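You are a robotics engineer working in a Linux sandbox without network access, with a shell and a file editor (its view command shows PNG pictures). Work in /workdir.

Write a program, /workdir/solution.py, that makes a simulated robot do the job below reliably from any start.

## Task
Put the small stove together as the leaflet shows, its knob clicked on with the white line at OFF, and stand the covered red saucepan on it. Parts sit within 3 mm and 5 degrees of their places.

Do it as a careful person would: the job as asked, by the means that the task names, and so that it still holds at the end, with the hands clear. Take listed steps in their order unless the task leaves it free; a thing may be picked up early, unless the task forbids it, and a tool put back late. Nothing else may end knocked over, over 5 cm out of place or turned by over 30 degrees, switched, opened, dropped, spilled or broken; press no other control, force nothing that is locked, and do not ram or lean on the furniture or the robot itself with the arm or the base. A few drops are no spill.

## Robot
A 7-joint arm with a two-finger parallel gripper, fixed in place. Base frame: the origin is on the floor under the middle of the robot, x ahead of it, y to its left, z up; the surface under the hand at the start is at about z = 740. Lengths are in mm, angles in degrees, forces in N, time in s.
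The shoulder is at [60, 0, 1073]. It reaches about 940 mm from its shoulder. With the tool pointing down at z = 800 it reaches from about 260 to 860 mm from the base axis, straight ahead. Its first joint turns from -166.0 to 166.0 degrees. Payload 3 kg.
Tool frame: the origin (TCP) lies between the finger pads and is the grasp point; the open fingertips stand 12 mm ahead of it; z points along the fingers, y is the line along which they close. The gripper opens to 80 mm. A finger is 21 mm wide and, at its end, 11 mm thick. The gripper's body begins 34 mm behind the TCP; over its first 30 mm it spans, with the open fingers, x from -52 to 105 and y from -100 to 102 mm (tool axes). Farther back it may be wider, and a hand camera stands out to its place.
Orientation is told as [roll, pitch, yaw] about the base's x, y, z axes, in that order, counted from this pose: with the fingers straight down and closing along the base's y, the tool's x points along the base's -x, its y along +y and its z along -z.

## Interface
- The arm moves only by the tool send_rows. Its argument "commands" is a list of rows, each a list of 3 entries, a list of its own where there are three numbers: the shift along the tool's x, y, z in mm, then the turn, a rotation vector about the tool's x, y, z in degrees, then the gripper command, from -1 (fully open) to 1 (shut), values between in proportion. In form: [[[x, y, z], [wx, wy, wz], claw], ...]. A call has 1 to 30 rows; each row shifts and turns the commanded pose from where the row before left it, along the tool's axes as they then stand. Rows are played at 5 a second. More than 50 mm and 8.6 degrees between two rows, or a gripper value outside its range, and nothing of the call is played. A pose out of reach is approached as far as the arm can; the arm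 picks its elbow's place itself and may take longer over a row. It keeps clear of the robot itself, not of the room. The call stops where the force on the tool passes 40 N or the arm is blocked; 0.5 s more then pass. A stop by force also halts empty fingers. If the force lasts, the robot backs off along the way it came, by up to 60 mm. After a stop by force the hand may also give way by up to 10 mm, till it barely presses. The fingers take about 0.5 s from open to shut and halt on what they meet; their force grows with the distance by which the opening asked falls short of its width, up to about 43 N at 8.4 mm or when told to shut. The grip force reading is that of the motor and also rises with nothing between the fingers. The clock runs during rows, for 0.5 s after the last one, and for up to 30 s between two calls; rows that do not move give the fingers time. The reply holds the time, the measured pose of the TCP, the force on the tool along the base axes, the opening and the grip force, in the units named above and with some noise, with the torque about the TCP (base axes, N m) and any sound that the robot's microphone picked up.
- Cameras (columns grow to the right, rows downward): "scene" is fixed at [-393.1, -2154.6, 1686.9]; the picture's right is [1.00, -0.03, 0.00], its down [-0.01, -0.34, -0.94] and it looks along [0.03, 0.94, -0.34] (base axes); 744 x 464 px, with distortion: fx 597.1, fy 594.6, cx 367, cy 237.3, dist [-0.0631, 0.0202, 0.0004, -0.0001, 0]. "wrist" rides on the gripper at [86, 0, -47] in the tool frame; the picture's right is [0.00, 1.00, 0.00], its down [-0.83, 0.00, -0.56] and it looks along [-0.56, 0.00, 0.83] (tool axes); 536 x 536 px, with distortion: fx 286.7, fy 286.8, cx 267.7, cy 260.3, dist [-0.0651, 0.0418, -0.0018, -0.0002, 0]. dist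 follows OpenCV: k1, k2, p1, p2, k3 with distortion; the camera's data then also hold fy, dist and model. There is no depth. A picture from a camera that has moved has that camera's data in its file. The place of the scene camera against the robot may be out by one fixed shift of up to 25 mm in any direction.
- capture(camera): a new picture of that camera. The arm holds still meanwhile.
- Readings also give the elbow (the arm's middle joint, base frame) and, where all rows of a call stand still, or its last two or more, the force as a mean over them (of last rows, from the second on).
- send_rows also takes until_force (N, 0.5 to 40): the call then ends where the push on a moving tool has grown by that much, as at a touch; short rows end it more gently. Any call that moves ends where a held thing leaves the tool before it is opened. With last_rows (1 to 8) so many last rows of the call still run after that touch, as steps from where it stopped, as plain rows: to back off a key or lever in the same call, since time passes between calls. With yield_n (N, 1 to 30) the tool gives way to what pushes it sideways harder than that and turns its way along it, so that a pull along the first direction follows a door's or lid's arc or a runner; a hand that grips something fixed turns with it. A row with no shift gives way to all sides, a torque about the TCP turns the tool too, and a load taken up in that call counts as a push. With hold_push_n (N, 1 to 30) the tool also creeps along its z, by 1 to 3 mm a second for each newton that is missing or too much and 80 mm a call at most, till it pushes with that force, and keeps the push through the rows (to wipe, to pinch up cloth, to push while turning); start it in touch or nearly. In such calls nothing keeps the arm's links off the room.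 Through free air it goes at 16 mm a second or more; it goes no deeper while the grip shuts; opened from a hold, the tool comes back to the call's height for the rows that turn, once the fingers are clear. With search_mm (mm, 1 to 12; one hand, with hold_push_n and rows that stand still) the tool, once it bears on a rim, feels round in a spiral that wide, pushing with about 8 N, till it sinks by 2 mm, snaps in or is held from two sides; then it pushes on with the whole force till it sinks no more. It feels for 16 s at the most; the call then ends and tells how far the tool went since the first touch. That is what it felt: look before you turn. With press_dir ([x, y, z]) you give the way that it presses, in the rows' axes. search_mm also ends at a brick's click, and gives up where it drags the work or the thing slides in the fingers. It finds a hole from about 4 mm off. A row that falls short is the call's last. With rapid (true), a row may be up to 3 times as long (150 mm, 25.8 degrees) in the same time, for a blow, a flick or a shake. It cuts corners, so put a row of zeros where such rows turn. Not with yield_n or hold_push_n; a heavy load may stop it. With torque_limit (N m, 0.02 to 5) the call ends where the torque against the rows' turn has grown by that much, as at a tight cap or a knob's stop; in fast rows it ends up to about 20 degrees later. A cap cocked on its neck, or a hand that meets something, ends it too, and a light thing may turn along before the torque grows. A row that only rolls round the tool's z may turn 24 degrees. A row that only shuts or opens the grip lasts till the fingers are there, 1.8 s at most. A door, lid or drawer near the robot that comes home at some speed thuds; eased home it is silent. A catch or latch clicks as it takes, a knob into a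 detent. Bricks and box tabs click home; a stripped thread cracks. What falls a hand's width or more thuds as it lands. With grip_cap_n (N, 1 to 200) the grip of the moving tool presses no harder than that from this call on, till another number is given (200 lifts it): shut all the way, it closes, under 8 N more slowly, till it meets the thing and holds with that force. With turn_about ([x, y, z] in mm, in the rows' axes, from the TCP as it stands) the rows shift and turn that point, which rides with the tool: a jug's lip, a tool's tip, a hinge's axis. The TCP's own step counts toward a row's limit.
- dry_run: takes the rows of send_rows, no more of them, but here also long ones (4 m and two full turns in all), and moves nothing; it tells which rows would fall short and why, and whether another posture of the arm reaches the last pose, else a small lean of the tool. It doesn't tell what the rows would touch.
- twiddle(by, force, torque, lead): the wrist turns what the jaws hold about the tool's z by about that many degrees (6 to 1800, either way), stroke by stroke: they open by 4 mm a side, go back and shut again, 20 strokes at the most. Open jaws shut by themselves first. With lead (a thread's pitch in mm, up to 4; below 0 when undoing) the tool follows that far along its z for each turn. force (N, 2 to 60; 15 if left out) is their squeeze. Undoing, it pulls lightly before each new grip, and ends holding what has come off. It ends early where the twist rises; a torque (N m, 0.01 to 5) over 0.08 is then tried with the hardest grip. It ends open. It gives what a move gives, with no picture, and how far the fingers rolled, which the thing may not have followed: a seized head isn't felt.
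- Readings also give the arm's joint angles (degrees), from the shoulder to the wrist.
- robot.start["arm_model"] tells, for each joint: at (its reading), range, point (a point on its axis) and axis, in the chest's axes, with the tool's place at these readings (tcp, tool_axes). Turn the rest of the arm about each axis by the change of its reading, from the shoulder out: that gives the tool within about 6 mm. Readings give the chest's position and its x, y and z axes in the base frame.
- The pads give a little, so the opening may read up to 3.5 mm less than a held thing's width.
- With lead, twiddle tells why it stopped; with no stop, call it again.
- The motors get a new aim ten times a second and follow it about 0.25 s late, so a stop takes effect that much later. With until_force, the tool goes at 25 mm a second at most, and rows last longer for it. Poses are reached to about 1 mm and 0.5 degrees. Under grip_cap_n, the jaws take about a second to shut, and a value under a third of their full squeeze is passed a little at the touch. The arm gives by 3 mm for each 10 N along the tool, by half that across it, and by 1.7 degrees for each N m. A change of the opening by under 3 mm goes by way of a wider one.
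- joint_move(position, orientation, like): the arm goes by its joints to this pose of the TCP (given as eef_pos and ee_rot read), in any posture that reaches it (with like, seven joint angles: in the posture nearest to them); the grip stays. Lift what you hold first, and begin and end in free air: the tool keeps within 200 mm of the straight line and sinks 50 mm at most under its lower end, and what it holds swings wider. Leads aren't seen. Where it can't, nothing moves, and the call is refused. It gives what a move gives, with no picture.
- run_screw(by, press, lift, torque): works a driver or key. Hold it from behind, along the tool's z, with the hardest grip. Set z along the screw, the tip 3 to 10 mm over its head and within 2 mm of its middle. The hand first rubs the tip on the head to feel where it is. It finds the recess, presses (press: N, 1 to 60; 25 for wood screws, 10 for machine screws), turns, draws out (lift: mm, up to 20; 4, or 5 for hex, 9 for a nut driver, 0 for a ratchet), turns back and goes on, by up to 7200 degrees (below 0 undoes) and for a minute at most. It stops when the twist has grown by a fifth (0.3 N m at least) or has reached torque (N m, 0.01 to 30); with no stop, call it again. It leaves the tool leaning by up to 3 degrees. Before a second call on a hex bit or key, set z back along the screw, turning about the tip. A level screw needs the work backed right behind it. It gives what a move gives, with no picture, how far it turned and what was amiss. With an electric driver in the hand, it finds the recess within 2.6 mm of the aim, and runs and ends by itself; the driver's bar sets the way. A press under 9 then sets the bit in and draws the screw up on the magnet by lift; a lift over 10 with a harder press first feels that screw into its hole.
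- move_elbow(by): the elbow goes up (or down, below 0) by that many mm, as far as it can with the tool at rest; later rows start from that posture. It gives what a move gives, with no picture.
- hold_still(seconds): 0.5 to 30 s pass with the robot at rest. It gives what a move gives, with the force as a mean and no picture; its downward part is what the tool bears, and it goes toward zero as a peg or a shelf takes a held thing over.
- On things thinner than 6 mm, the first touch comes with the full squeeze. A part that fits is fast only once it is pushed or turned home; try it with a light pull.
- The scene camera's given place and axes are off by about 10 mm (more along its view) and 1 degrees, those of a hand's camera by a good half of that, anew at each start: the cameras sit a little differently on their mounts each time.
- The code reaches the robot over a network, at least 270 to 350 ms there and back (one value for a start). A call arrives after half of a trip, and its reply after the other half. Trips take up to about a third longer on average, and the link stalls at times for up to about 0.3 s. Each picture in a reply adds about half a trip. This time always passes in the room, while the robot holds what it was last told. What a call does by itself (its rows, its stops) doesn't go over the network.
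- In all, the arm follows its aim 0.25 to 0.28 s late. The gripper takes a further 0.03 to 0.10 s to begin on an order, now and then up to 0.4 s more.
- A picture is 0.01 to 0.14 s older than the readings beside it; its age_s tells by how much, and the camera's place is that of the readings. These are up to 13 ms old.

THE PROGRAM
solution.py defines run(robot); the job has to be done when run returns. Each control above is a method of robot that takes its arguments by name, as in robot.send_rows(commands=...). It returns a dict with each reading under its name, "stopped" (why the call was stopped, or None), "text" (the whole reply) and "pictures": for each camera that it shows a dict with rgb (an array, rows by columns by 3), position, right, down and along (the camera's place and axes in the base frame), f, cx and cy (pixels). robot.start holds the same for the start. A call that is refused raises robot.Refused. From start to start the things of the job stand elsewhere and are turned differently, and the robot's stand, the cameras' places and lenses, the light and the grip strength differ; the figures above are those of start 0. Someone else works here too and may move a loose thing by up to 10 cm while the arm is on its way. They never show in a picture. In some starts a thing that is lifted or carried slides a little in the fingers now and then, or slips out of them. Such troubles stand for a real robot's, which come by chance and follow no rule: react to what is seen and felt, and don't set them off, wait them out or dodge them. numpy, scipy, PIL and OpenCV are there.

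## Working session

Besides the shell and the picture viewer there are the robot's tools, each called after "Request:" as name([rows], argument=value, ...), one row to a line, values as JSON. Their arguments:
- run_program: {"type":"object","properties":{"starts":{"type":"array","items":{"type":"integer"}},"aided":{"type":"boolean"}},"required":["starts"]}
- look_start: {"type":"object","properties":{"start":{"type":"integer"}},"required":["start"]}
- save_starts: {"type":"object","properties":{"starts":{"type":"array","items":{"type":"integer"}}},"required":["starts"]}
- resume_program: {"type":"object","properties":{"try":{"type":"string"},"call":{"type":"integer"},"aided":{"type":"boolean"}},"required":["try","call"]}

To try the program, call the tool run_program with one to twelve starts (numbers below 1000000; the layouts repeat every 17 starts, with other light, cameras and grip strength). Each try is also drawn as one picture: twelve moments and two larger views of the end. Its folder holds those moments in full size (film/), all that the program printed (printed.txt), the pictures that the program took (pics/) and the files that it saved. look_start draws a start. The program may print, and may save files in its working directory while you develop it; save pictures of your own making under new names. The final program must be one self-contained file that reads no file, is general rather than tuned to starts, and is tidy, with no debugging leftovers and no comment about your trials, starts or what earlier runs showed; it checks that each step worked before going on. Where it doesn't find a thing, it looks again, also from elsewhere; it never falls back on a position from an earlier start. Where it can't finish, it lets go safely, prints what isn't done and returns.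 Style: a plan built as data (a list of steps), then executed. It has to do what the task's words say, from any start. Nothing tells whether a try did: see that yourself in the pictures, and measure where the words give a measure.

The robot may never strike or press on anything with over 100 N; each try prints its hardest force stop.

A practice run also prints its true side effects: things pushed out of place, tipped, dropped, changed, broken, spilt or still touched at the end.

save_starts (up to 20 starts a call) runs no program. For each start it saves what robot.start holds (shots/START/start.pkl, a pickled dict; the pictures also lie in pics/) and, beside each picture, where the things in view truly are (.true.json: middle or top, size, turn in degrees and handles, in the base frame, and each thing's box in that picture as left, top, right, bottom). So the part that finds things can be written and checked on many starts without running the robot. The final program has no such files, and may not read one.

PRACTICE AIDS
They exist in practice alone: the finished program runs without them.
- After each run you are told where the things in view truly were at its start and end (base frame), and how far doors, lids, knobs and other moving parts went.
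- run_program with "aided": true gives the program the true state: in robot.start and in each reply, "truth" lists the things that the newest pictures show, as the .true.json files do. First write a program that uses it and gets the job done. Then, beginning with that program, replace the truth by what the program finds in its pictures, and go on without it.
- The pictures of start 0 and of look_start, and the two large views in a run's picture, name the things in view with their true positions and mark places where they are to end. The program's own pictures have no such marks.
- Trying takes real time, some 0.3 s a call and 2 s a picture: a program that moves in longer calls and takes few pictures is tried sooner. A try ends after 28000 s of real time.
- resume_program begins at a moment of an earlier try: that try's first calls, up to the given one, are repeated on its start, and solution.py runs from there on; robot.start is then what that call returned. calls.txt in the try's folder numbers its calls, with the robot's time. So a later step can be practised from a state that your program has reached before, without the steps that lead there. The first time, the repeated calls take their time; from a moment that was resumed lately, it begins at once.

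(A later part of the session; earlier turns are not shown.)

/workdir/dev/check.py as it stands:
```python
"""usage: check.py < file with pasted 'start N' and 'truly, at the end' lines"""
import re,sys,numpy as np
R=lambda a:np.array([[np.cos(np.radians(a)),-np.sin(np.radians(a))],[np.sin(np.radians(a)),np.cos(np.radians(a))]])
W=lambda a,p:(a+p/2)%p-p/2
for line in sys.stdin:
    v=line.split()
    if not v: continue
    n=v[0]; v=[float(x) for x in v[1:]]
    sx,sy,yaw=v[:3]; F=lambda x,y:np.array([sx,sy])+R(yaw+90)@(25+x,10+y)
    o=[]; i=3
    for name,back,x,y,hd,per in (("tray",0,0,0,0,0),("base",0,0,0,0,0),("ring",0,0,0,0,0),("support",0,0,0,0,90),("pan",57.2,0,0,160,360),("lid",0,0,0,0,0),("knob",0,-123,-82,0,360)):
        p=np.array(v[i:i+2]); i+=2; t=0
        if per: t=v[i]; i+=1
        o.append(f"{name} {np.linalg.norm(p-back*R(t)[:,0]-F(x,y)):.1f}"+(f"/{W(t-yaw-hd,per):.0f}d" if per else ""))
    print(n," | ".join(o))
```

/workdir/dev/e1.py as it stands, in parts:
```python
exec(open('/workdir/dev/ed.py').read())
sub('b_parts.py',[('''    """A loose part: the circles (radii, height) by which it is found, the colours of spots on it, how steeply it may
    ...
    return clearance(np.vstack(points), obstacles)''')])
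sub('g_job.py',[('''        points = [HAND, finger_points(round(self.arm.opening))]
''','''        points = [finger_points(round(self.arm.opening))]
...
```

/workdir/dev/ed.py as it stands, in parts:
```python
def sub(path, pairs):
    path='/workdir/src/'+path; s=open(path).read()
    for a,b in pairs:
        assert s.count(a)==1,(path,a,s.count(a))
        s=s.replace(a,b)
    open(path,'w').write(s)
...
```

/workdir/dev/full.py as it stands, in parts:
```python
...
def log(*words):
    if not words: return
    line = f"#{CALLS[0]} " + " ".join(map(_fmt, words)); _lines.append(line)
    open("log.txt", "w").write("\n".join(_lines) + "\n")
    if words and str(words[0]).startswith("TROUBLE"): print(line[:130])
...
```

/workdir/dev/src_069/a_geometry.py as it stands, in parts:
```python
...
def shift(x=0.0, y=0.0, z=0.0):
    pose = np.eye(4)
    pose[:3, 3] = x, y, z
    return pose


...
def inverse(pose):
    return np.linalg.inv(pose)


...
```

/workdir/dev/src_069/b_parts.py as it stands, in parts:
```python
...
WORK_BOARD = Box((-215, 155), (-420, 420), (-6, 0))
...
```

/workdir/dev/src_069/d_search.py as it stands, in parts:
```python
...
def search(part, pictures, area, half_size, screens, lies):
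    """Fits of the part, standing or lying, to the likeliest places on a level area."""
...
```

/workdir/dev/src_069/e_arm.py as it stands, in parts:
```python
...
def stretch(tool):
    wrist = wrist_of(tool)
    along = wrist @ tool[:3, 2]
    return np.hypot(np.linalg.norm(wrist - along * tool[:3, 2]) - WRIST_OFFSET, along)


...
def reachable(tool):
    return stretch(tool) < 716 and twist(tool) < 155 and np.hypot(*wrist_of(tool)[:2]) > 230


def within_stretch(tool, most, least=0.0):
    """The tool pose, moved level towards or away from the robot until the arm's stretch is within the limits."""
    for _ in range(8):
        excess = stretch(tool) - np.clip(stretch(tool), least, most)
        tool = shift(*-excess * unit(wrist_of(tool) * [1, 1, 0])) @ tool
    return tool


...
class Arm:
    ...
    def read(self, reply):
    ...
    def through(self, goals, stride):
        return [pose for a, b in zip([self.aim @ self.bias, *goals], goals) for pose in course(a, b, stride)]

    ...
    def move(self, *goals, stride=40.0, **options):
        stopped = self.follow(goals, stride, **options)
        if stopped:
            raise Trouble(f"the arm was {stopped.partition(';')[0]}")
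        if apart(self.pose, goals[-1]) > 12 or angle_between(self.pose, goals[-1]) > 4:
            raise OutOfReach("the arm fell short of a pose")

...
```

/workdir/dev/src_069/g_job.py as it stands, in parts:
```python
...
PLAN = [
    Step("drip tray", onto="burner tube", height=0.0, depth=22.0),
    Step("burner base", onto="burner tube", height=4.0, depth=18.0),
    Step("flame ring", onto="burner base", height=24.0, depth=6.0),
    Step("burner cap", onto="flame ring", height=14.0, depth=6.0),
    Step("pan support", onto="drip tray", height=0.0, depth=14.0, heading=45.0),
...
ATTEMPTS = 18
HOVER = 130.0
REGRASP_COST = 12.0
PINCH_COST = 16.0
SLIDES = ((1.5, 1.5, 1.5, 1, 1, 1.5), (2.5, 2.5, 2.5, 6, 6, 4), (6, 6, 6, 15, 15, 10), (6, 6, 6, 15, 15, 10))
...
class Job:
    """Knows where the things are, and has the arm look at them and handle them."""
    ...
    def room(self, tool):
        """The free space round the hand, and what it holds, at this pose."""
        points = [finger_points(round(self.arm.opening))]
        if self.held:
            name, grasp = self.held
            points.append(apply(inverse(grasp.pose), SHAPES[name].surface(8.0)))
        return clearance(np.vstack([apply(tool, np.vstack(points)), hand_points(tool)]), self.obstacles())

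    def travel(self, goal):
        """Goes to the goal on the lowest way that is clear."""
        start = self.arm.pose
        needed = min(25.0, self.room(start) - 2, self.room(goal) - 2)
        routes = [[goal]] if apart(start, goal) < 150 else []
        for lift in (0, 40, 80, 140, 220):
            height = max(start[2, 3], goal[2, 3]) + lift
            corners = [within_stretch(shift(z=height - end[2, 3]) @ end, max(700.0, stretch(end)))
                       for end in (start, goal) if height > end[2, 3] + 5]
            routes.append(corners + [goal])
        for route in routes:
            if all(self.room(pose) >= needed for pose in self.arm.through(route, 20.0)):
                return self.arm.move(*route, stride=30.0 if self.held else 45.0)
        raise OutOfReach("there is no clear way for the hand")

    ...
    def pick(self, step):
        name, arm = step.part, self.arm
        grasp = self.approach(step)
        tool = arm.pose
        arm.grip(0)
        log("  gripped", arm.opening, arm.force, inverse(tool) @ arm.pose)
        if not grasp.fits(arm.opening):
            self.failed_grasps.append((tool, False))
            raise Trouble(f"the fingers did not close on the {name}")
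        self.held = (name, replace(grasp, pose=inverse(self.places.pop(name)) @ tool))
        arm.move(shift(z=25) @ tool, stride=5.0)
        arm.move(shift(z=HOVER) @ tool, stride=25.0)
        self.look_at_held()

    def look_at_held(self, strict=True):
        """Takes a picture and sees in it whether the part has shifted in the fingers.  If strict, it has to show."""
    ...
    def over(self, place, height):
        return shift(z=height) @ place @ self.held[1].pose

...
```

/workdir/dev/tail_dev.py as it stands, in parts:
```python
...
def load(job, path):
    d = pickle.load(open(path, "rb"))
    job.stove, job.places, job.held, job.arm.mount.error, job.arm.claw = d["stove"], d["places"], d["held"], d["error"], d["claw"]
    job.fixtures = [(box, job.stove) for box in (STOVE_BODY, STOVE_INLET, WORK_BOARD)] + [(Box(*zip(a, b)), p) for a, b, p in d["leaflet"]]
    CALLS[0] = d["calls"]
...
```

Request:
run_program(starts=[1724,1725,1726,1727,1728,1729,1730,1731,1732,1733,1734,1739])

```text
start 1724: the program ran to its end; ended at 838 s after 452 calls; force stops 0; side effects: none; picture: runs/069_start1724/film.png
truly, at the start (base frame, mm): small steel stove middle [592.0, -42.0, 794.0], turned -90.0 degrees; drip tray middle [506.0, 196.0, 753.0], turned 90.0 degrees; burner base middle [755.0, -468.0, 758.0], turned -60.0 degrees; brass flame ring middle [671.0, -441.0, 756.0], turned 6.0 degrees; small pan support middle [599.0, 403.0, 777.0], turned 78.0 degrees; red saucepan middle [525.0, -309.0, 787.0], turned -94.0 degrees; red saucepan lid middle [677.0, -254.0, 764.0], turned 90.0 degrees; stove knob middle [624.0, 239.0, 760.0], turned -164.0 degrees; white work board middle [587.0, -32.0, 743.0], turned -90.0 degrees
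truly, at the end (base frame, mm): small steel stove middle [591.0, -42.0, 794.0], turned -90.0 degrees; drip tray middle [617.0, -33.0, 828.0], turned 25.0 degrees; burner base middle [617.0, -32.0, 840.0], turned -151.0 degrees; brass flame ring middle [617.0, -32.0, 859.0], turned 36.0 degrees; small pan support middle [618.0, -32.0, 853.0], turned 0.0 degrees; red saucepan middle [638.0, 21.0, 926.0], turned 70.0 degrees; red saucepan lid middle [618.0, -32.0, 967.0], turned -180.0 degrees; stove knob middle [494.0, -114.0, 837.0], turned -89.0 degrees; white work board middle [587.0, -32.0, 743.0], turned -90.0 degrees
Setback: the arm was stopped in row 17: the held thing left the tool.
The drip tray has slipped out of the fingers.
Setback: the burner base is not where it was.
Setback: the arm was stopped in row 1: the held thing left the tool.
The pan support has slipped out of the fingers.
The stove is put together and the covered saucepan stands on it.

start 1725: the program ran to its end; ended at 819 s after 425 calls; force stops 0; side effects: none; picture: runs/069_start1725/film.png
truly, at the start (base frame, mm): small steel stove middle [369.0, 464.0, 794.0], turned -45.0 degrees; drip tray middle [140.0, 572.0, 753.0], turned 135.0 degrees; burner base middle [704.0, 167.0, 755.0], turned -135.0 degrees; brass flame ring middle [747.0, 344.0, 756.0], turned -71.0 degrees; burner cap middle [-5.0, 588.0, 754.0], turned 4.0 degrees; small pan support middle [80.0, 806.0, 777.0], turned 70.0 degrees; red saucepan middle [498.0, 215.0, 787.0], turned -45.0 degrees; red saucepan lid middle [579.0, 374.0, 764.0], turned 135.0 degrees; stove knob middle [450.0, 629.0, 760.0], turned -121.0 degrees; white work board middle [358.0, 467.0, 743.0], turned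 -45.0 degrees
truly, at the end (base frame, mm): small steel stove middle [369.0, 464.0, 794.0], turned -45.0 degrees; drip tray middle [378.0, 489.0, 828.0], turned 92.0 degrees; burner base middle [379.0, 489.0, 840.0], turned -90.0 degrees; brass flame ring middle [379.0, 488.0, 859.0], turned -117.0 degrees; small pan support middle [380.0, 489.0, 853.0], turned 45.0 degrees; red saucepan middle [356.0, 541.0, 926.0], turned 114.0 degrees; red saucepan lid middle [379.0, 489.0, 967.0], turned -105.0 degrees; stove knob middle [350.0, 343.0, 837.0], turned -46.0 degrees; white work board middle [358.0, 467.0, 743.0], turned -45.0 degrees
The stove is put together and the covered saucepan stands on it.

start 1726: the program ran to its end; ended at 739 s after 388 calls; force stops 0; side effects: none; picture: runs/069_start1726/film.png
truly, at the start (base frame, mm): small steel stove middle [477.0, -35.0, 794.0], turned -91.0 degrees; drip tray middle [374.0, 232.0, 753.0], turned -167.0 degrees; burner base middle [496.0, -249.0, 761.0], turned -85.0 degrees; brass flame ring middle [667.0, -479.0, 750.0], turned -22.0 degrees; small pan support middle [595.0, 334.0, 778.0], turned 88.0 degrees; red saucepan middle [348.0, -378.0, 787.0], turned -78.0 degrees; red saucepan lid middle [623.0, -278.0, 764.0], turned 73.0 degrees; stove knob middle [627.0, 153.0, 760.0], turned -74.0 degrees; white work board middle [472.0, -25.0, 743.0], turned -91.0 degrees; leaflet middle [842.0, 29.0, 873.0], turned -86.0 degrees
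truly, at the end (base frame, mm): small steel stove middle [477.0, -35.0, 794.0], turned -90.0 degrees; drip tray middle [502.0, -26.0, 828.0], turned 42.0 degrees; burner base middle [503.0, -25.0, 840.0], turned -101.0 degrees; brass flame ring middle [503.0, -26.0, 859.0], turned -69.0 degrees; small pan support middle [503.0, -25.0, 853.0], turned 89.0 degrees; red saucepan middle [522.0, 28.0, 926.0], turned 70.0 degrees; red saucepan lid middle [502.0, -27.0, 967.0], turned 88.0 degrees; stove knob middle [379.0, -106.0, 837.0], turned -91.0 degrees; white work board middle [472.0, -25.0, 743.0], turned -91.0 degrees
Setback: the arm was stopped in row 1: the held thing left the tool.
The flame ring has slipped out of the fingers.
The stove is put together and the covered saucepan stands on it.

start 1727: the program ran to its end; ended at 888 s after 450 calls; force stops 0; side effects: none; picture: runs/069_start1727/film.png
truly, at the start (base frame, mm): small steel stove middle [409.0, 421.0, 794.0], turned -45.0 degrees; drip tray middle [168.0, 511.0, 753.0], turned 45.0 degrees; burner base middle [741.0, 136.0, 755.0], turned 85.0 degrees; brass flame ring middle [824.0, 252.0, 754.0], turned -91.0 degrees; burner cap middle [14.0, 567.0, 754.0], turned 61.0 degrees; small pan support middle [223.0, 752.0, 778.0], turned -175.0 degrees; red saucepan middle [538.0, 172.0, 787.0], turned -45.0 degrees; red saucepan lid middle [619.0, 331.0, 764.0], turned 135.0 degrees; white work board middle [399.0, 424.0, 743.0], turned -45.0 degrees
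truly, at the end (base frame, mm): small steel stove middle [409.0, 421.0, 794.0], turned -45.0 degrees; drip tray middle [420.0, 446.0, 828.0], turned -29.0 degrees; burner base middle [419.0, 446.0, 840.0], turned 125.0 degrees; brass flame ring middle [420.0, 445.0, 859.0], turned 134.0 degrees; small pan support middle [420.0, 446.0, 853.0], turned 135.0 degrees; red saucepan middle [396.0, 496.0, 926.0], turned 115.0 degrees; red saucepan lid middle [421.0, 445.0, 967.0], turned -121.0 degrees; stove knob middle [391.0, 300.0, 837.0], turned -46.0 degrees; white work board middle [399.0, 424.0, 743.0], turned -45.0 degrees
Setback: the burner base is not where it was.
The stove is put together and the covered saucepan stands on it.

start 1728: the program ran to its end; ended at 627 s after 345 calls; force stops 0; side effects: none; picture: runs/069_start1728/film.png
truly, at the start (base frame, mm): small steel stove middle [383.0, 453.0, 794.0], turned -43.0 degrees; drip tray middle [173.0, 555.0, 753.0], turned -47.0 degrees; burner base middle [715.0, 186.0, 759.0], turned -25.0 degrees; brass flame ring middle [752.0, 307.0, 756.0], turned 72.0 degrees; small pan support middle [132.0, 807.0, 778.0], turned 46.0 degrees; red saucepan middle [520.0, 208.0, 787.0], turned -43.0 degrees; red saucepan lid middle [584.0, 349.0, 764.0], turned 133.0 degrees; white work board middle [372.0, 456.0, 743.0], turned -43.0 degrees
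truly, at the end (base frame, mm): small steel stove middle [383.0, 452.0, 794.0], turned -43.0 degrees; drip tray middle [392.0, 478.0, 828.0], turned -104.0 degrees; burner base middle [393.0, 477.0, 840.0], turned 22.0 degrees; brass flame ring middle [393.0, 478.0, 859.0], turned 104.0 degrees; small pan support middle [393.0, 479.0, 853.0], turned 47.0 degrees; red saucepan middle [367.0, 529.0, 926.0], turned 116.0 degrees; red saucepan lid middle [393.0, 477.0, 967.0], turned -120.0 degrees; stove knob middle [369.0, 331.0, 837.0], turned -43.0 degrees; white work board middle [372.0, 456.0, 743.0], turned -43.0 degrees
The stove is put together and the covered saucepan stands on it.

start 1729: the program ran to its end; ended at 1309 s after 709 calls; force stops 0; side effects: none; picture: runs/069_start1729/film.png
truly, at the start (base frame, mm): small steel stove middle [489.0, 432.0, 794.0], turned -43.0 degrees; drip tray middle [258.0, 533.0, 753.0], turned 137.0 degrees; burner base middle [795.0, 186.0, 761.0], turned 41.0 degrees; brass flame ring middle [831.0, 312.0, 756.0], turned 164.0 degrees; small pan support middle [336.0, 767.0, 778.0], turned 129.0 degrees; red saucepan middle [625.0, 186.0, 787.0], turned -43.0 degrees; red saucepan lid middle [702.0, 348.0, 764.0], turned 137.0 degrees; stove knob middle [376.0, 577.0, 760.0], turned -165.0 degrees; white work board middle [479.0, 435.0, 743.0], turned -43.0 degrees
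truly, at the end (base frame, mm): small steel stove middle [489.0, 432.0, 794.0], turned -43.0 degrees; drip tray middle [498.0, 457.0, 828.0], turned 77.0 degrees; burner base middle [499.0, 456.0, 840.0], turned 57.0 degrees; brass flame ring middle [499.0, 456.0, 859.0], turned 77.0 degrees; small pan support middle [499.0, 458.0, 853.0], turned 137.0 degrees; red saucepan middle [474.0, 507.0, 926.0], turned 116.0 degrees; red saucepan lid middle [500.0, 456.0, 967.0], turned -117.0 degrees; stove knob middle [474.0, 311.0, 837.0], turned -44.0 degrees; white work board middle [479.0, 435.0, 743.0], turned -43.0 degrees
Setback: the arm was stopped in row 8: the held thing left the tool.
The drip tray has slipped out of the fingers.
Setback: the arm was stopped in row 10: the held thing left the tool.
The burner cap has slipped out of the fingers.
Setback: the arm was stopped in row 6: the held thing left the tool.
The pan support has slipped out of the fingers.
Setback: the arm was stopped in row 8: the held thing left the tool.
The pan support has slipped out of the fingers.
The stove is put together and the covered saucepan stands on it.

start 1730: the program ran to its end; ended at 944 s after 504 calls; force stops 0; side effects: none; picture: runs/069_start1730/film.png
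truly, at the start (base frame, mm): small steel stove middle [537.0, 8.0, 794.0], turned -90.0 degrees; drip tray middle [452.0, 246.0, 753.0], turned 90.0 degrees; burner base middle [569.0, -430.0, 755.0], turned 30.0 degrees; brass flame ring middle [761.0, -189.0, 750.0], turned -3.0 degrees; small pan support middle [661.0, 401.0, 777.0], turned -149.0 degrees; red saucepan middle [452.0, -259.0, 787.0], turned -90.0 degrees; red saucepan lid middle [622.0, -204.0, 764.0], turned 90.0 degrees
truly, at the end (base frame, mm): small steel stove middle [537.0, 8.0, 794.0], turned -90.0 degrees; drip tray middle [561.0, 19.0, 828.0], turned 46.0 degrees; burner base middle [563.0, 18.0, 840.0], turned 75.0 degrees; brass flame ring middle [562.0, 18.0, 859.0], turned 15.0 degrees; small pan support middle [562.0, 18.0, 853.0], turned 180.0 degrees; red saucepan middle [581.0, 71.0, 926.0], turned 71.0 degrees; red saucepan lid middle [563.0, 17.0, 967.0], turned -165.0 degrees; stove knob middle [439.0, -64.0, 837.0], turned -88.0 degrees; white work board middle [532.0, 18.0, 743.0], turned -90.0 degrees
Setback: the arm was stopped in row 12: the held thing left the tool.
The knob has slipped out of the fingers.
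Setback: the saucepan has left the fingers.
The saucepan has slipped out of the fingers.
The stove is put together and the covered saucepan stands on it.

start 1731: the program ran to its end; ended at 1007 s after 515 calls; force stops 0; side effects: ts cap on the floor; picture: runs/069_start1731/film.png
truly, at the start (base frame, mm): small steel stove middle [537.0, 58.0, 794.0], turned -90.0 degrees; drip tray middle [452.0, 296.0, 753.0], turned 90.0 degrees; burner base middle [539.0, -401.0, 755.0], turned -71.0 degrees; brass flame ring middle [639.0, -378.0, 750.0], turned 170.0 degrees; burner cap middle [359.0, 436.0, 754.0], turned 151.0 degrees; small pan support middle [689.0, 376.0, 778.0], turned 179.0 degrees; red saucepan middle [452.0, -209.0, 787.0], turned -90.0 degrees; red saucepan lid middle [622.0, -154.0, 764.0], turned 90.0 degrees; stove knob middle [748.0, 74.0, 754.0], turned -21.0 degrees; white work board middle [532.0, 68.0, 743.0], turned -90.0 degrees
truly, at the end (base frame, mm): small steel stove middle [537.0, 58.0, 794.0], turned -90.0 degrees; drip tray middle [562.0, 69.0, 828.0], turned 29.0 degrees; burner base middle [562.0, 67.0, 840.0], turned -25.0 degrees; brass flame ring middle [562.0, 67.0, 859.0], turned 140.0 degrees; burner cap middle [319.0, 449.0, 8.0], turned 111.0 degrees; small pan support middle [689.0, 376.0, 778.0], turned 179.0 degrees; red saucepan middle [452.0, -209.0, 787.0], turned -90.0 degrees; red saucepan lid middle [622.0, -154.0, 764.0], turned 90.0 degrees; stove knob middle [748.0, 74.0, 754.0], turned -21.0 degrees; white work board middle [532.0, 68.0, 743.0], turned -90.0 degrees
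Setback: the arm was stopped in row 8: the held thing left the tool.
The burner cap has slipped out of the fingers.
Setback: the burner cap is not where it was.
Setback: the hand cannot get at the burner cap.
Setback: the hand cannot get at the burner cap.
Setback: the hand cannot get at the burner cap.
Setback: the hand cannot get at the burner cap.
Setback: the hand cannot get at the burner cap.
Setback: the hand cannot get at the burner cap.
Setback: the hand cannot get at the burner cap.
Setback: the hand cannot get at the burner cap.
Setback: the hand cannot get at the burner cap.
Setback: the hand cannot get at the burner cap.
Setback: the hand cannot get at the burner cap.
Setback: the hand cannot get at the burner cap.
Setback: the hand cannot get at the burner cap.
Setback: the hand cannot get at the burner cap.
Setback: the hand cannot get at the burner cap.
Setback: the hand cannot get at the burner cap.
Stopped: the burner cap could not be put in its place.
Not in place: burner cap, pan support, knob, saucepan, lid.

start 1732: the program ran to its end; ended at 696 s after 369 calls; force stops 0; side effects: none; picture: runs/069_start1732/film.png
truly, at the start (base frame, mm): small steel stove middle [469.0, 356.0, 794.0], turned -45.0 degrees; drip tray middle [194.0, 473.0, 753.0], turned -168.0 degrees; burner base middle [776.0, 99.0, 761.0], turned -178.0 degrees; brass flame ring middle [920.0, 182.0, 750.0], turned 153.0 degrees; small pan support middle [267.0, 734.0, 777.0], turned -18.0 degrees; red saucepan middle [597.0, 107.0, 787.0], turned -45.0 degrees; red saucepan lid middle [733.0, 280.0, 764.0], turned -166.0 degrees; stove knob middle [563.0, 575.0, 754.0], turned -47.0 degrees
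truly, at the end (base frame, mm): small steel stove middle [469.0, 355.0, 794.0], turned -45.0 degrees; drip tray middle [479.0, 381.0, 828.0], turned 133.0 degrees; burner base middle [480.0, 380.0, 840.0], turned -148.0 degrees; brass flame ring middle [480.0, 379.0, 859.0], turned 48.0 degrees; small pan support middle [479.0, 381.0, 853.0], turned -45.0 degrees; red saucepan middle [456.0, 432.0, 926.0], turned 114.0 degrees; red saucepan lid middle [479.0, 380.0, 967.0], turned -167.0 degrees; stove knob middle [450.0, 235.0, 837.0], turned -46.0 degrees; white work board middle [458.0, 360.0, 743.0], turned -45.0 degrees
The stove is put together and the covered saucepan stands on it.

start 1733: the program ran to its end; ended at 1117 s after 551 calls; force stops 0; side effects: none; picture: runs/069_start1733/film.png
truly, at the start (base frame, mm): small steel stove middle [485.0, 416.0, 794.0], turned -45.0 degrees; drip tray middle [257.0, 525.0, 753.0], turned 135.0 degrees; burner base middle [748.0, 217.0, 761.0], turned -50.0 degrees; brass flame ring middle [816.0, 128.0, 750.0], turned 121.0 degrees; burner cap middle [138.0, 569.0, 754.0], turned 163.0 degrees; small pan support middle [305.0, 787.0, 777.0], turned 93.0 degrees; red saucepan middle [617.0, 108.0, 787.0], turned -45.0 degrees; red saucepan lid middle [694.0, 325.0, 764.0], turned 135.0 degrees; stove knob middle [625.0, 570.0, 754.0], turned -174.0 degrees
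truly, at the end (base frame, mm): small steel stove middle [485.0, 416.0, 794.0], turned -45.0 degrees; drip tray middle [495.0, 439.0, 828.0], turned 105.0 degrees; burner base middle [496.0, 440.0, 840.0], turned -20.0 degrees; brass flame ring middle [496.0, 441.0, 859.0], turned 90.0 degrees; small pan support middle [495.0, 439.0, 853.0], turned 135.0 degrees; red saucepan middle [471.0, 490.0, 926.0], turned 115.0 degrees; red saucepan lid middle [496.0, 440.0, 967.0], turned -120.0 degrees; stove knob middle [466.0, 295.0, 837.0], turned -46.0 degrees; white work board middle [474.0, 419.0, 743.0], turned -45.0 degrees
Setback: the burner cap is not where it was.
Setback: the arm was stopped in row 17: the held thing left the tool.
The burner cap has slipped out of the fingers.
Setback: the arm was stopped in row 2: the held thing left the tool.
The knob has slipped out of the fingers.
The stove is put together and the covered saucepan stands on it.

start 1734: the program ran to its end; ended at 720 s after 383 calls; force stops 0; side effects: none; picture: runs/069_start1734/film.png
truly, at the start (base frame, mm): small steel stove middle [492.0, 57.0, 794.0], turned -89.0 degrees; drip tray middle [404.0, 294.0, 753.0], turned 91.0 degrees; burner base middle [577.0, -337.0, 761.0], turned -137.0 degrees; brass flame ring middle [666.0, -14.0, 756.0], turned -180.0 degrees; burner cap middle [314.0, 432.0, 754.0], turned 64.0 degrees; small pan support middle [617.0, 427.0, 778.0], turned 127.0 degrees; red saucepan middle [398.0, -276.0, 787.0], turned -84.0 degrees; red saucepan lid middle [580.0, -154.0, 764.0], turned 91.0 degrees; stove knob middle [662.0, 144.0, 760.0], turned 139.0 degrees; white work board middle [487.0, 67.0, 743.0], turned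 -89.0 degrees
truly, at the end (base frame, mm): small steel stove middle [492.0, 57.0, 794.0], turned -89.0 degrees; drip tray middle [516.0, 68.0, 828.0], turned 31.0 degrees; burner base middle [518.0, 68.0, 840.0], turned -91.0 degrees; brass flame ring middle [518.0, 68.0, 859.0], turned -89.0 degrees; small pan support middle [517.0, 68.0, 853.0], turned 91.0 degrees; red saucepan middle [535.0, 121.0, 926.0], turned 71.0 degrees; red saucepan lid middle [518.0, 68.0, 967.0], turned -163.0 degrees; stove knob middle [395.0, -16.0, 837.0], turned -90.0 degrees; white work board middle [487.0, 67.0, 743.0], turned -89.0 degrees
The stove is put together and the covered saucepan stands on it.

start 1739: the program ran to its end; ended at 1394 s after 627 calls; force stops 0; side effects: none; picture: runs/069_start1739/film.png
truly, at the start (base frame, mm): small steel stove middle [418.0, 506.0, 794.0], turned -48.0 degrees; drip tray middle [196.0, 627.0, 753.0], turned 132.0 degrees; burner base middle [684.0, 277.0, 761.0], turned 132.0 degrees; brass flame ring middle [765.0, 319.0, 756.0], turned 6.0 degrees; small pan support middle [256.0, 814.0, 778.0], turned 142.0 degrees; red saucepan middle [533.0, 251.0, 787.0], turned -48.0 degrees; red saucepan lid middle [623.0, 405.0, 764.0], turned 132.0 degrees; white work board middle [408.0, 510.0, 743.0], turned -48.0 degrees
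truly, at the end (base frame, mm): small steel stove middle [418.0, 506.0, 794.0], turned -48.0 degrees; drip tray middle [429.0, 530.0, 828.0], turned 53.0 degrees; burner base middle [430.0, 531.0, 840.0], turned -151.0 degrees; brass flame ring middle [430.0, 531.0, 859.0], turned -20.0 degrees; small pan support middle [430.0, 532.0, 853.0], turned 132.0 degrees; red saucepan middle [409.0, 584.0, 926.0], turned 112.0 degrees; red saucepan lid middle [430.0, 530.0, 967.0], turned -113.0 degrees; stove knob middle [393.0, 387.0, 837.0], turned -47.0 degrees; white work board middle [408.0, 510.0, 743.0], turned -48.0 degrees
Setback: the burner base is not where it was.
Setback: the arm was stopped in row 9: the held thing left the tool.
The flame ring has slipped out of the fingers.
Setback: the arm was stopped in row 22: the held thing left the tool.
The knob has slipped out of the fingers.
Setback: the arm was stopped in row 1: the held thing left the tool.
The lid has slipped out of the fingers.
The stove is put together and the covered saucepan stands on it.
```

```bash
cd /workdir; python3 dev/check.py <<'E'
1724 591.5 -42 -90 617 -33 617 -32 617 -32 618 -32 0 638 21 70 618 -32 494 -114 -89
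1725 369 464 -45 378 489 379 489 379 488 380 489 45 356 541 114 379 489 350 343 -46
1726 477 -35 -90.5 502 -26 503 -25 503 -26 503 -25 89 522 28 70 502 -27 379 -106 -91
1727 409 421 -45 420 446 419 446 420 445 420 446 135 396 496 115 421 445 391 300 -46
1728 383 452.5 -43 392 478 393 477 393 478 393 479 47 367 529 116 393 477 369 331 -43
1729 489 432 -43 498 457 499 456 499 456 499 458 137 474 507 116 500 456 474 311 -44
1730 537 8 -90 561 19 563 18 562 18 562 18 180 581 71 71 563 17 439 -64 -88
1732 469 355.5 -45 479 381 480 380 480 379 479 381 -45 456 432 114 479 380 450 235 -46
1733 485 416 -45 495 439 496 440 496 441 495 439 135 471 490 115 496 440 466 295 -46
1734 492 57 -89 516 68 518 68 518 68 517 68 91 535 121 71 518 68 395 -16 -90
1739 418 506 -48 429 530 430 531 430 531 430 532 132 409 584 112 430 530 393 387 -47
E
sed -n 150,260p runs/069_start1731/calls.txt | awk '{printf "%s %s %s; ", $1,$2,substr($4,1,4)}'; echo; python3 - <<'E'
import json,glob,sys,numpy as np
run='069_start1731'
caps=[l.split() for l in open(f'runs/{run}/calls.txt') if 'capture' in l]
files=sorted(glob.glob(f'runs/{run}/pics/*_wrist.json'))[1:]
print(len(caps),len(files))
for c,f in zip(caps,files):
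    if 290<float(c[1])<620:
        d=json.load(open(f)); R=np.array([d['right'],d['down'],d['along']]).T
        z=R@np.array([0,-0.56,0.83]); x=R@np.array([0,-0.83,-0.56]); t=np.array(d['position'])-85.75*x+47.3*z
        print(c[0],c[1],f.split('/')[-1][:3],np.round(t),np.round(z,2),np.round(x,2))
E
```

```text
1724 tray 1.1 | base 0.5 | ring 0.5 | support 1.5/0d | pan 2.1/0d | lid 1.5 | knob 0.5/1d
1725 tray 1.6 | base 0.7 | ring 1.0 | support 0.5/0d | pan 0.3/-1d | lid 0.7 | knob 1.0/-1d
1726 tray 0.8 | base 0.9 | ring 1.2 | support 0.9/-0d | pan 0.6/0d | lid 1.8 | knob 0.6/-0d
1727 tray 0.5 | base 0.7 | ring 0.8 | support 0.5/0d | pan 1.7/0d | lid 1.6 | knob 0.9/-1d
1728 tray 0.8 | base 0.7 | ring 0.5 | support 1.4/0d | pan 0.7/-1d | lid 0.7 | knob 0.7/0d
1729 tray 0.7 | base 1.1 | ring 1.1 | support 0.9/0d | pan 1.6/-1d | lid 1.7 | knob 0.9/-1d
1730 tray 1.4 | base 1.0 | ring 0.0 | support 0.0/0d | pan 1.1/1d | lid 1.4 | knob 0.0/2d
1732 tray 1.0 | base 0.5 | ring 1.3 | support 1.0/0d | pan 0.6/-1d | lid 0.7 | knob 0.7/-1d
1733 tray 1.9 | base 0.8 | ring 0.5 | support 1.9/0d | pan 2.6/0d | lid 0.8 | knob 1.0/-1d
1734 tray 1.0 | base 1.3 | ring 1.3 | support 0.6/0d | pan 0.7/0d | lid 1.3 | knob 0.8/-1d
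1739 tray 0.9 | base 0.8 | ring 0.8 | support 1.8/0d | pan 1.0/0d | lid 0.2 | knob 0.4/1d
150 276.1 capt; 151 279.7 send; 152 280.0 capt; 153 281.9 send; 154 282.9 send; 155 286.3 send; 156 287.6 send; 157 289.6 send; 158 291.5 send; 159 292.7 send; 160 293.1 capt; 161 295.2 send; 162 295.5 capt; 163 297.4 send; 164 299.4 dry_; 165 304.4 send; 166 304.7 capt; 167 308.0 send; 168 308.3 capt; 169 310.1 send; 170 312.2 send; 171 315.4 send; 172 315.7 capt; 173 318.1 send; 174 320.2 send; 175 322.6 send; 176 323.9 send; 177 325.3 send; 178 325.7 dry_; 179 330.8 send; 180 331.2 capt; 181 331.8 dry_; 182 335.8 send; 183 336.2 capt; 184 336.7 dry_; 185 340.9 send; 186 341.2 capt; 187 343.5 send; 188 343.9 dry_; 189 347.7 send; 190 351.6 send; 191 353.8 join; 192 357.7 send; 193 358.1 capt; 194 358.7 dry_; 195 362.8 send; 196 363.1 capt; 197 363.6 dry_; 198 367.8 send; 199 368.1 capt; 200 396.7 dry_; 201 402.4 send; 202 409.5 send; 203 411.9 send; 204 414.2 join; 205 421.2 send; 206 424.2 send; 207 424.6 capt; 208 425.1 dry_; 209 427.8 send; 210 428.2 capt; 211 428.7 dry_; 212 431.4 send; 213 431.8 capt; 214 432.3 dry_; 215 435.1 send; 216 435.5 capt; 217 436.0 dry_; 218 438.7 send; 219 439.1 capt; 220 439.6 dry_; 221 445.4 send; 222 445.7 capt; 223 446.2 dry_; 224 448.8 send; 225 449.1 capt; 226 449.6 dry_; 227 452.3 send; 228 452.7 capt; 229 453.2 dry_; 230 456.0 send; 231 456.4 capt; 232 457.0 dry_; 233 459.7 send; 234 460.1 capt; 235 482.4 dry_; 236 487.1 send; 237 487.5 capt; 238 488.0 dry_; 239 491.5 send; 240 491.9 capt; 241 492.4 dry_; 242 495.6 send; 243 496.0 capt; 244 496.5 dry_; 245 499.6 send; 246 500.0 capt; 247 500.5 dry_; 248 504.2 send; 249 504.6 capt; 250 505.1 dry_; 251 508.4 send; 252 508.7 capt; 253 509.2 dry_; 254 512.9 send; 255 513.3 capt; 256 513.9 dry_;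 257 517.2 send; 258 517.5 capt; 259 528.9 dry_; 260 529.2 dry_; 
127 127
160 293.1 188 [564.  67. 924.] [ 0. -0. -1.] [-0.64 -0.77  0.  ]
162 295.5 190 [562.  67. 998.] [ 0. -0. -1.] [-0.64 -0.77 -0.  ]
166 304.7 195 [358. 436. 895.] [ 0. -0. -1.] [ 0.17 -0.99  0.  ]
168 308.3 197 [360. 436. 820.] [-0.01 -0.   -1.  ] [ 0.17 -0.99  0.  ]
172 315.7 202 [359. 436. 765.] [ 0.    0.01 -1.  ] [ 0.18 -0.99 -0.01]
180 331.2 210 [532. -14. 987.] [-0.01  0.07 -1.  ] [ 0.18 -0.98 -0.07]
183 336.2 214 [467.  22. 985.] [ 0.07  0.02 -1.  ] [-0.94 -0.34 -0.08]
186 341.2 217 [505.  97. 987.] [ 0.03 -0.06 -1.  ] [-0.34  0.94 -0.07]
193 358.1 225 [ 283.  463. 1031.] [-0.15  0.05 -0.99] [-0.93  0.34  0.16]
196 363.1 228 [ 347.  402. 1039.] [-0.11 -0.31 -0.95] [-0.33 -0.89  0.33]
199 368.1 231 [ 415.  413. 1036.] [ 0.23 -0.09 -0.97] [ 0.91 -0.33  0.24]
207 424.6 241 [ 442. -433. 1003.] [ 0.35 -0.2  -0.92] [ 0.79 -0.46  0.4 ]
210 428.2 244 [ 443. -185. 1002.] [ 0.35 -0.21 -0.91] [ 0.79 -0.46  0.41]
213 431.8 247 [ 445.   68. 1004.] [ 0.35 -0.21 -0.91] [ 0.79 -0.46  0.41]
216 435.5 250 [ 443.  317. 1004.] [ 0.35 -0.2  -0.92] [ 0.79 -0.46  0.41]
219 439.1 253 [ 442.  568. 1004.] [ 0.35 -0.2  -0.92] [ 0.79 -0.46  0.41]
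222 445.7 257 [ 584.  476. 1003.] [-0.31 -0.05 -0.95] [-0.93 -0.17  0.32]
225 449.1 260 [ 687.  310. 1002.] [-0.32 -0.06 -0.95] [-0.93 -0.16  0.32]
228 452.7 263 [ 690.   65. 1004.] [-0.33 -0.06 -0.94] [-0.93 -0.16  0.33]
231 456.4 266 [ 690. -183. 1002.] [-0.32 -0.06 -0.95] [-0.93 -0.17  0.32]
234 460.1 269 [ 649. -411. 1004.] [-0.32 -0.06 -0.95] [-0.93 -0.17  0.33]
237 487.5 273 [ 572. -265. 1062.] [-0.19  0.32 -0.93] [-0.46  0.8   0.37]
240 491.9 276 [ 425. -236. 1031.] [ 0. -0. -1.] [-1.  0. -0.]
243 496.0 279 [ 429.   69. 1056.] [ 0.  0. -1.] [-1. -0. -0.]
246 500.0 282 [ 422.  370. 1030.] [ 0. -0. -1.] [-1. -0. -0.]
249 504.6 285 [ 555.  396. 1062.] [-0.12 -0.36 -0.93] [-0.32 -0.87  0.38]
252 508.7 289 [ 657.   41. 1064.] [ 0.03 -0.06 -1.  ] [ 0.34 -0.94  0.07]
255 513.3 292 [ 690.   66. 1091.] [ 0.37 -0.   -0.93] [ 0.93 -0.    0.37]
258 517.5 295 [ 712. -214. 1077.] [ 0.1  -0.12 -0.99] [ 0.64 -0.76  0.16]
267 540.8 305 [241. -87. 899.] [-0.53  0.3  -0.79] [-0.69  0.4   0.61]
272 550.4 310 [532. -18. 988.] [-0.01  0.06 -1.  ] [ 0.17 -0.98 -0.06]
275 555.2 313 [468.  21. 987.] [ 0.07  0.03 -1.  ] [-0.94 -0.34 -0.08]
278 560.3 316 [503.  96. 986.] [ 0.03 -0.07 -1.  ] [-0.34  0.94 -0.07]
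285 574.2 324 [ 293. -110. 1036.] [ 0.23 -0.08 -0.97] [ 0.91 -0.33  0.24]
298 609.3 338 [534. -15. 986.] [-0.01  0.07 -1.  ] [ 0.17 -0.98 -0.07]
301 614.1 341 [469.  22. 987.] [ 0.07  0.03 -1.  ] [-0.94 -0.34 -0.07]
304 619.4 344 [503.  98. 986.] [ 0.02 -0.06 -1.  ] [-0.34  0.94 -0.07]
```

View /workdir/runs/069_start1731/film.png

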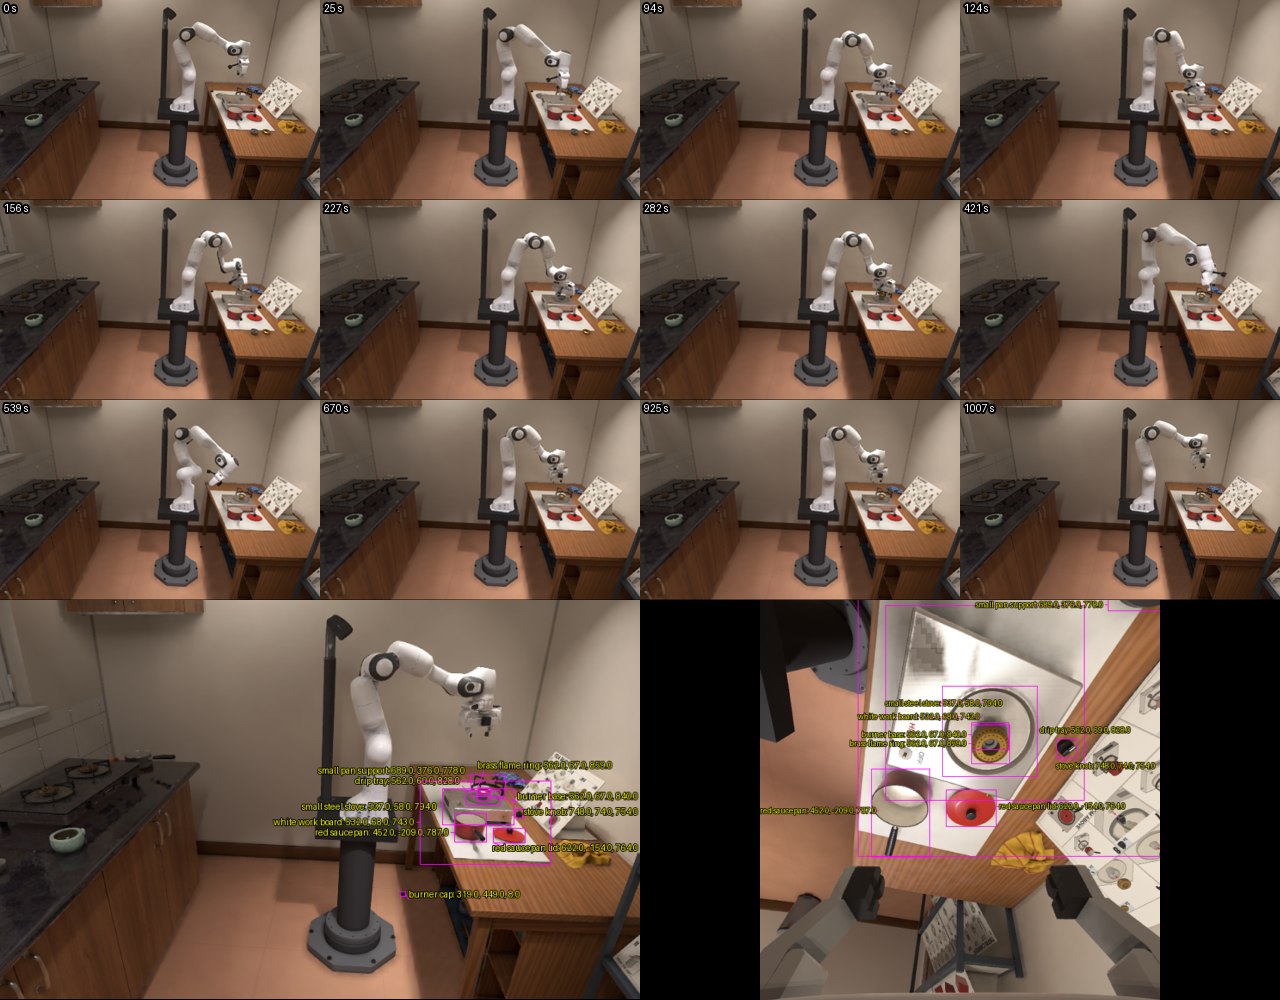

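```bash
cd /workdir; grep -n "WORK_BOARD =\|STOVE_BODY =\|STOVE_INLET =" src/*.py; python3 - <<'E'
import glob,re,numpy as np,collections
D=collections.defaultdict(list); F=collections.defaultdict(list)
for f in sorted(glob.glob('runs/04[3-9]*/log.txt')+glob.glob('runs/05*/log.txt')):
    step=None; first=set()
    for l in open(f):
        m=re.search(r'STEP (.*) \d+',l)
        if m: step=m[1]
        m=re.search(r'seated \(([^|]*)\|',l)
        if m and step: v=[float(x) for x in m[1].split()]; D[step].append(np.hypot(v[0],v[1]))
        m=re.search(r'found (.*) \[.*\(([^|]*)\|',l)
        if m and m[1] not in first: first.add(m[1]); F[m[1]].append([float(x) for x in m[2].split()][:2])
for k,v in D.items(): v=np.array(v); print(k,len(v),np.round(np.percentile(v,[50,75,90,95]),1),'1.8-2.2:',((v>1.8)&(v<2.2)).sum(),'>2.2:',(v>2.2).sum())
for k,v in F.items(): v=np.array(v); print(k,len(v),'x',np.round(np.percentile(v[:,0],[0,10,50,90,100])),'y',np.round(np.percentile(v[:,1],[0,10,50,90,100])))
E
python3 - <<'E'
import cv2,numpy as np
a=[cv2.imread(f'/workdir/runs/069_start1731/pics/{n}_wrist.png') for n in ('195','228')]
cv2.imwrite('/workdir/dev/cmp.png',np.hstack(a))
E
```

```text
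src/b_parts.py:18:STOVE_BODY = Box((-155, 105), (-120, 120), (0, DECK))
src/b_parts.py:19:STOVE_INLET = Box((58, 72), (-141, -120), (35, 55))
src/b_parts.py:20:WORK_BOARD = Box((-215, 155), (-420, 420), (-6, 0))
drip tray 47 [0.7 0.9 1.  1.2] 1.8-2.2: 0 >2.2: 0
burner base 47 [0.6 0.9 1.1 1.2] 1.8-2.2: 0 >2.2: 0
flame ring 47 [0.9 1.2 1.4 1.6] 1.8-2.2: 1 >2.2: 0
burner cap 50 [0.9 1.2 1.4 1.7] 1.8-2.2: 1 >2.2: 1
pan support 49 [1.  1.5 1.9 2.2] 1.8-2.2: 5 >2.2: 3
knob 50 [0.3 0.6 0.7 0.8] 1.8-2.2: 0 >2.2: 0
saucepan 49 [0.7 1.2 1.7 1.9] 1.8-2.2: 3 >2.2: 1
lid 47 [0.9 1.2 1.6 1.9] 1.8-2.2: 2 >2.2: 1
saucepan 47 x [-163. -136. -110. -109.  -87.] y [-298. -285. -220. -220. -219.]
lid 47 x [ 35.  36.  60.  95. 124.] y [-262. -262. -222. -222. -221.]
pan support 47 x [-17.  41.  89. 115. 127.] y [308. 327. 360. 422. 434.]
drip tray 47 x [-143. -136. -110. -109.  -92.] y [213. 225. 228. 261. 293.]
burner base 47 x [-24.  -0.  11. 137. 146.] y [-469. -448. -424. -350. -224.]
flame ring 47 x [  7.  53. 147. 174. 199.] y [-480. -452. -381. -134.  -84.]
knob 47 x [ -3.   6. 146. 188. 196.] y [  1.   7. 164. 194. 271.]
burner cap 48 x [-207. -203. -147.  141.  187.] y [159. 215. 368. 430. 494.]
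```

View /workdir/dev/cmp.png

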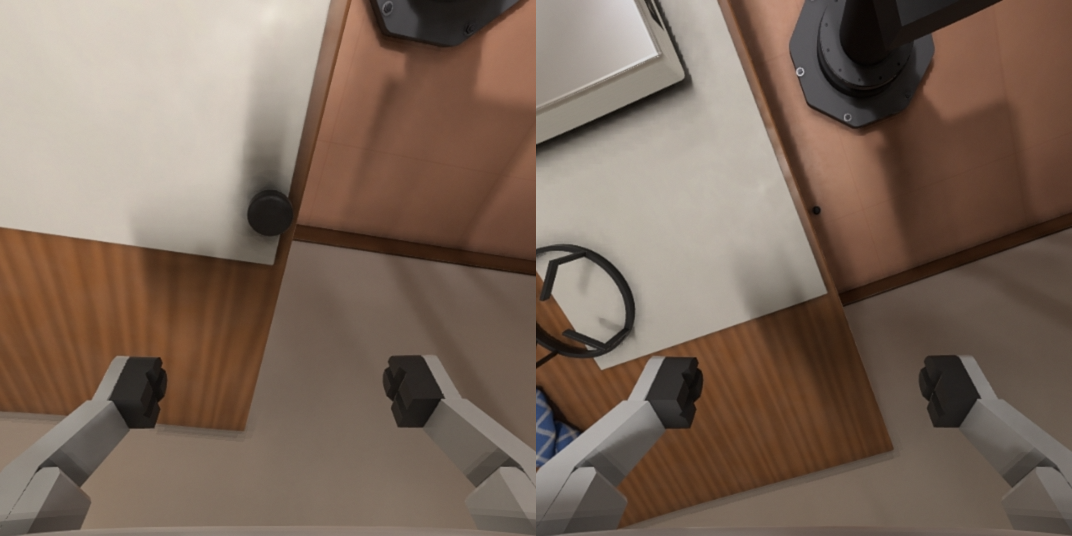

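```bash
cd /workdir; python3 - <<'E'
exec(open('dev/ed.py').read())
sub('g_job.py',[
('''    def travel(self, goal):
        """Goes to the goal on the lowest way that is clear."""
        start = self.arm.pose
        needed = min(25.0, self.room(start) - 2, self.room(goal) - 2)
''','''    def is_clear(self, route):
        """Whether the hand has ample room all along the route, or at least as much as at its ends."""
        needed = min(25.0, self.room(self.arm.pose) - 2, self.room(route[-1]) - 2)
        return all(self.room(pose) >= needed for pose in self.arm.through(route, 20.0))

    def travel(self, goal):
        """Goes to the goal on the lowest way that is clear."""
        start = self.arm.pose
'''),
('''            if all(self.room(pose) >= needed for pose in self.arm.through(route, 20.0)):
''','''            if self.is_clear(route):
'''),
('''        self.held = (name, replace(grasp, pose=inverse(self.places.pop(name)) @ tool))
        arm.move(shift(z=25) @ tool, stride=5.0)
        arm.move(shift(z=HOVER) @ tool, stride=25.0)
        self.look_at_held()
''','''        place = self.places.pop(name)
        self.held = (name, replace(grasp, pose=inverse(place) @ tool))
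        arm.move(shift(z=25) @ tool, stride=5.0)
        arm.move(*self.way_up(place), stride=25.0)
        self.look_at_held()

    def way_up(self, place):
        """The route that lifts the held part.  From near the table's edge it leads in over the board first."""
        straight = self.over(place, HOVER)
        if (inverse(self.stove) @ place)[0, 3] < NEAR_EDGE:
            for inward, low in product((120, 80, 40), (35, 80)):
                inside = shift(*inward * self.stove[:3, 0]) @ place
                route = [within_stretch(self.over(inside, height), max(700.0, stretch(straight)))
                         for height in (low, HOVER)]
                if all(reachable(pose) and self.room(pose) > 15 for pose in route) and self.is_clear(route):
                    return route
        return [straight]
'''),
('''HOVER = 130.0
''','''HOVER = 130.0
NEAR_EDGE = WORK_BOARD.low[0] + 70
'''),
])
E
cat > dev/x56.py <<'E'
PLAN[4:] = []
_way = Job.way_up
def _way_up(self, place):
    r = _way(self, place); log("way up", self.held[0], inverse(self.stove) @ place, *[np.round((inverse(self.stove) @ p @ inverse(self.held[1].pose))[:3, 3]) for p in r]); return r
Job.way_up = _way_up
E
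dev/mk.sh dev/full.py dev/x56.py; cat dev/t66.py
```

```text
ok
import sys,pickle,glob,json,time; sys.path.insert(0,'/workdir')
import solution
from solution import *
np.set_printoptions(precision=1,suppress=True,linewidth=200)
class R: start=pickle.load(open('shots/0/start.pkl','rb')); Refused=Exception
def scene():
    job=Job(R); 
    try: d=pickle.load(open('dev/s1711.pkl','rb'))
    except FileNotFoundError:
        P=[]
        for f in sorted(glob.glob('runs/049_start1711/pics/*_wrist.json'))[1:12]:
            d=json.load(open(f)); d['rgb']=cv2.imread(f[:-4]+'png')[...,::-1]; P.append(Picture(d,80,job.arm.mount))
        rough=find_board(P[:3]); feats=calibrate(P,job.arm.mount); job.set_stove(find_stove(P,rough)); job.fixtures.append(find_leaflet(feats,job.stove))
        for n in SEARCH_ORDER: job.find_part(n,P,job.stove,(270,600))
        d=(job.stove,[(f[0].low,f[0].high,f[1]) for f in job.fixtures[3:]],job.places,job.arm.mount.error); pickle.dump(d,open('dev/s1711.pkl','wb'))
    job.fixtures=[]; job.set_stove(d[0]); job.fixtures+=[(Box(*zip(a,b)),p) for a,b,p in d[1]]; job.places=dict(d[2])
    for s in PLAN[:3]: job.places[s.part]=job.true_seat(s)
    job.places['burner cap']=shift(319,837,740)
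    return job
def q7(tool,swing=0):
    a6=tool[:3,:3].T@wrist_frame(tool,swing)[:3,1]
    return wrap(np.degrees(np.arctan2(a6[0],a6[1]))+45)-45
if __name__=='__main__':
    job=scene(); step=PLAN[3]; place=job.places[step.part]; others=job.obstacles(step.part)
    t=shift(387.1,136.7,1100)@DOWN; print('check',q7(t))
    for k in range(3):
        t0=time.time()
        for c,g in islice(job.grasp_options(step),5):
            t=g.tool(place); print(round(c,1),g.firm,t[:3,2]*100,t[:3,0]*100,'stretch',round(stretch(t)),'twist',round(attitude(t)[1]-bearing(wrist_of(t))-45),'q7',[round(q7(t,s)) for s in (-25,0,25,50)],'bend',round(wrist_bend(t)),'room',round(way_room(g,place,others),1))
        print(round(time.time()-t0),'s')
```

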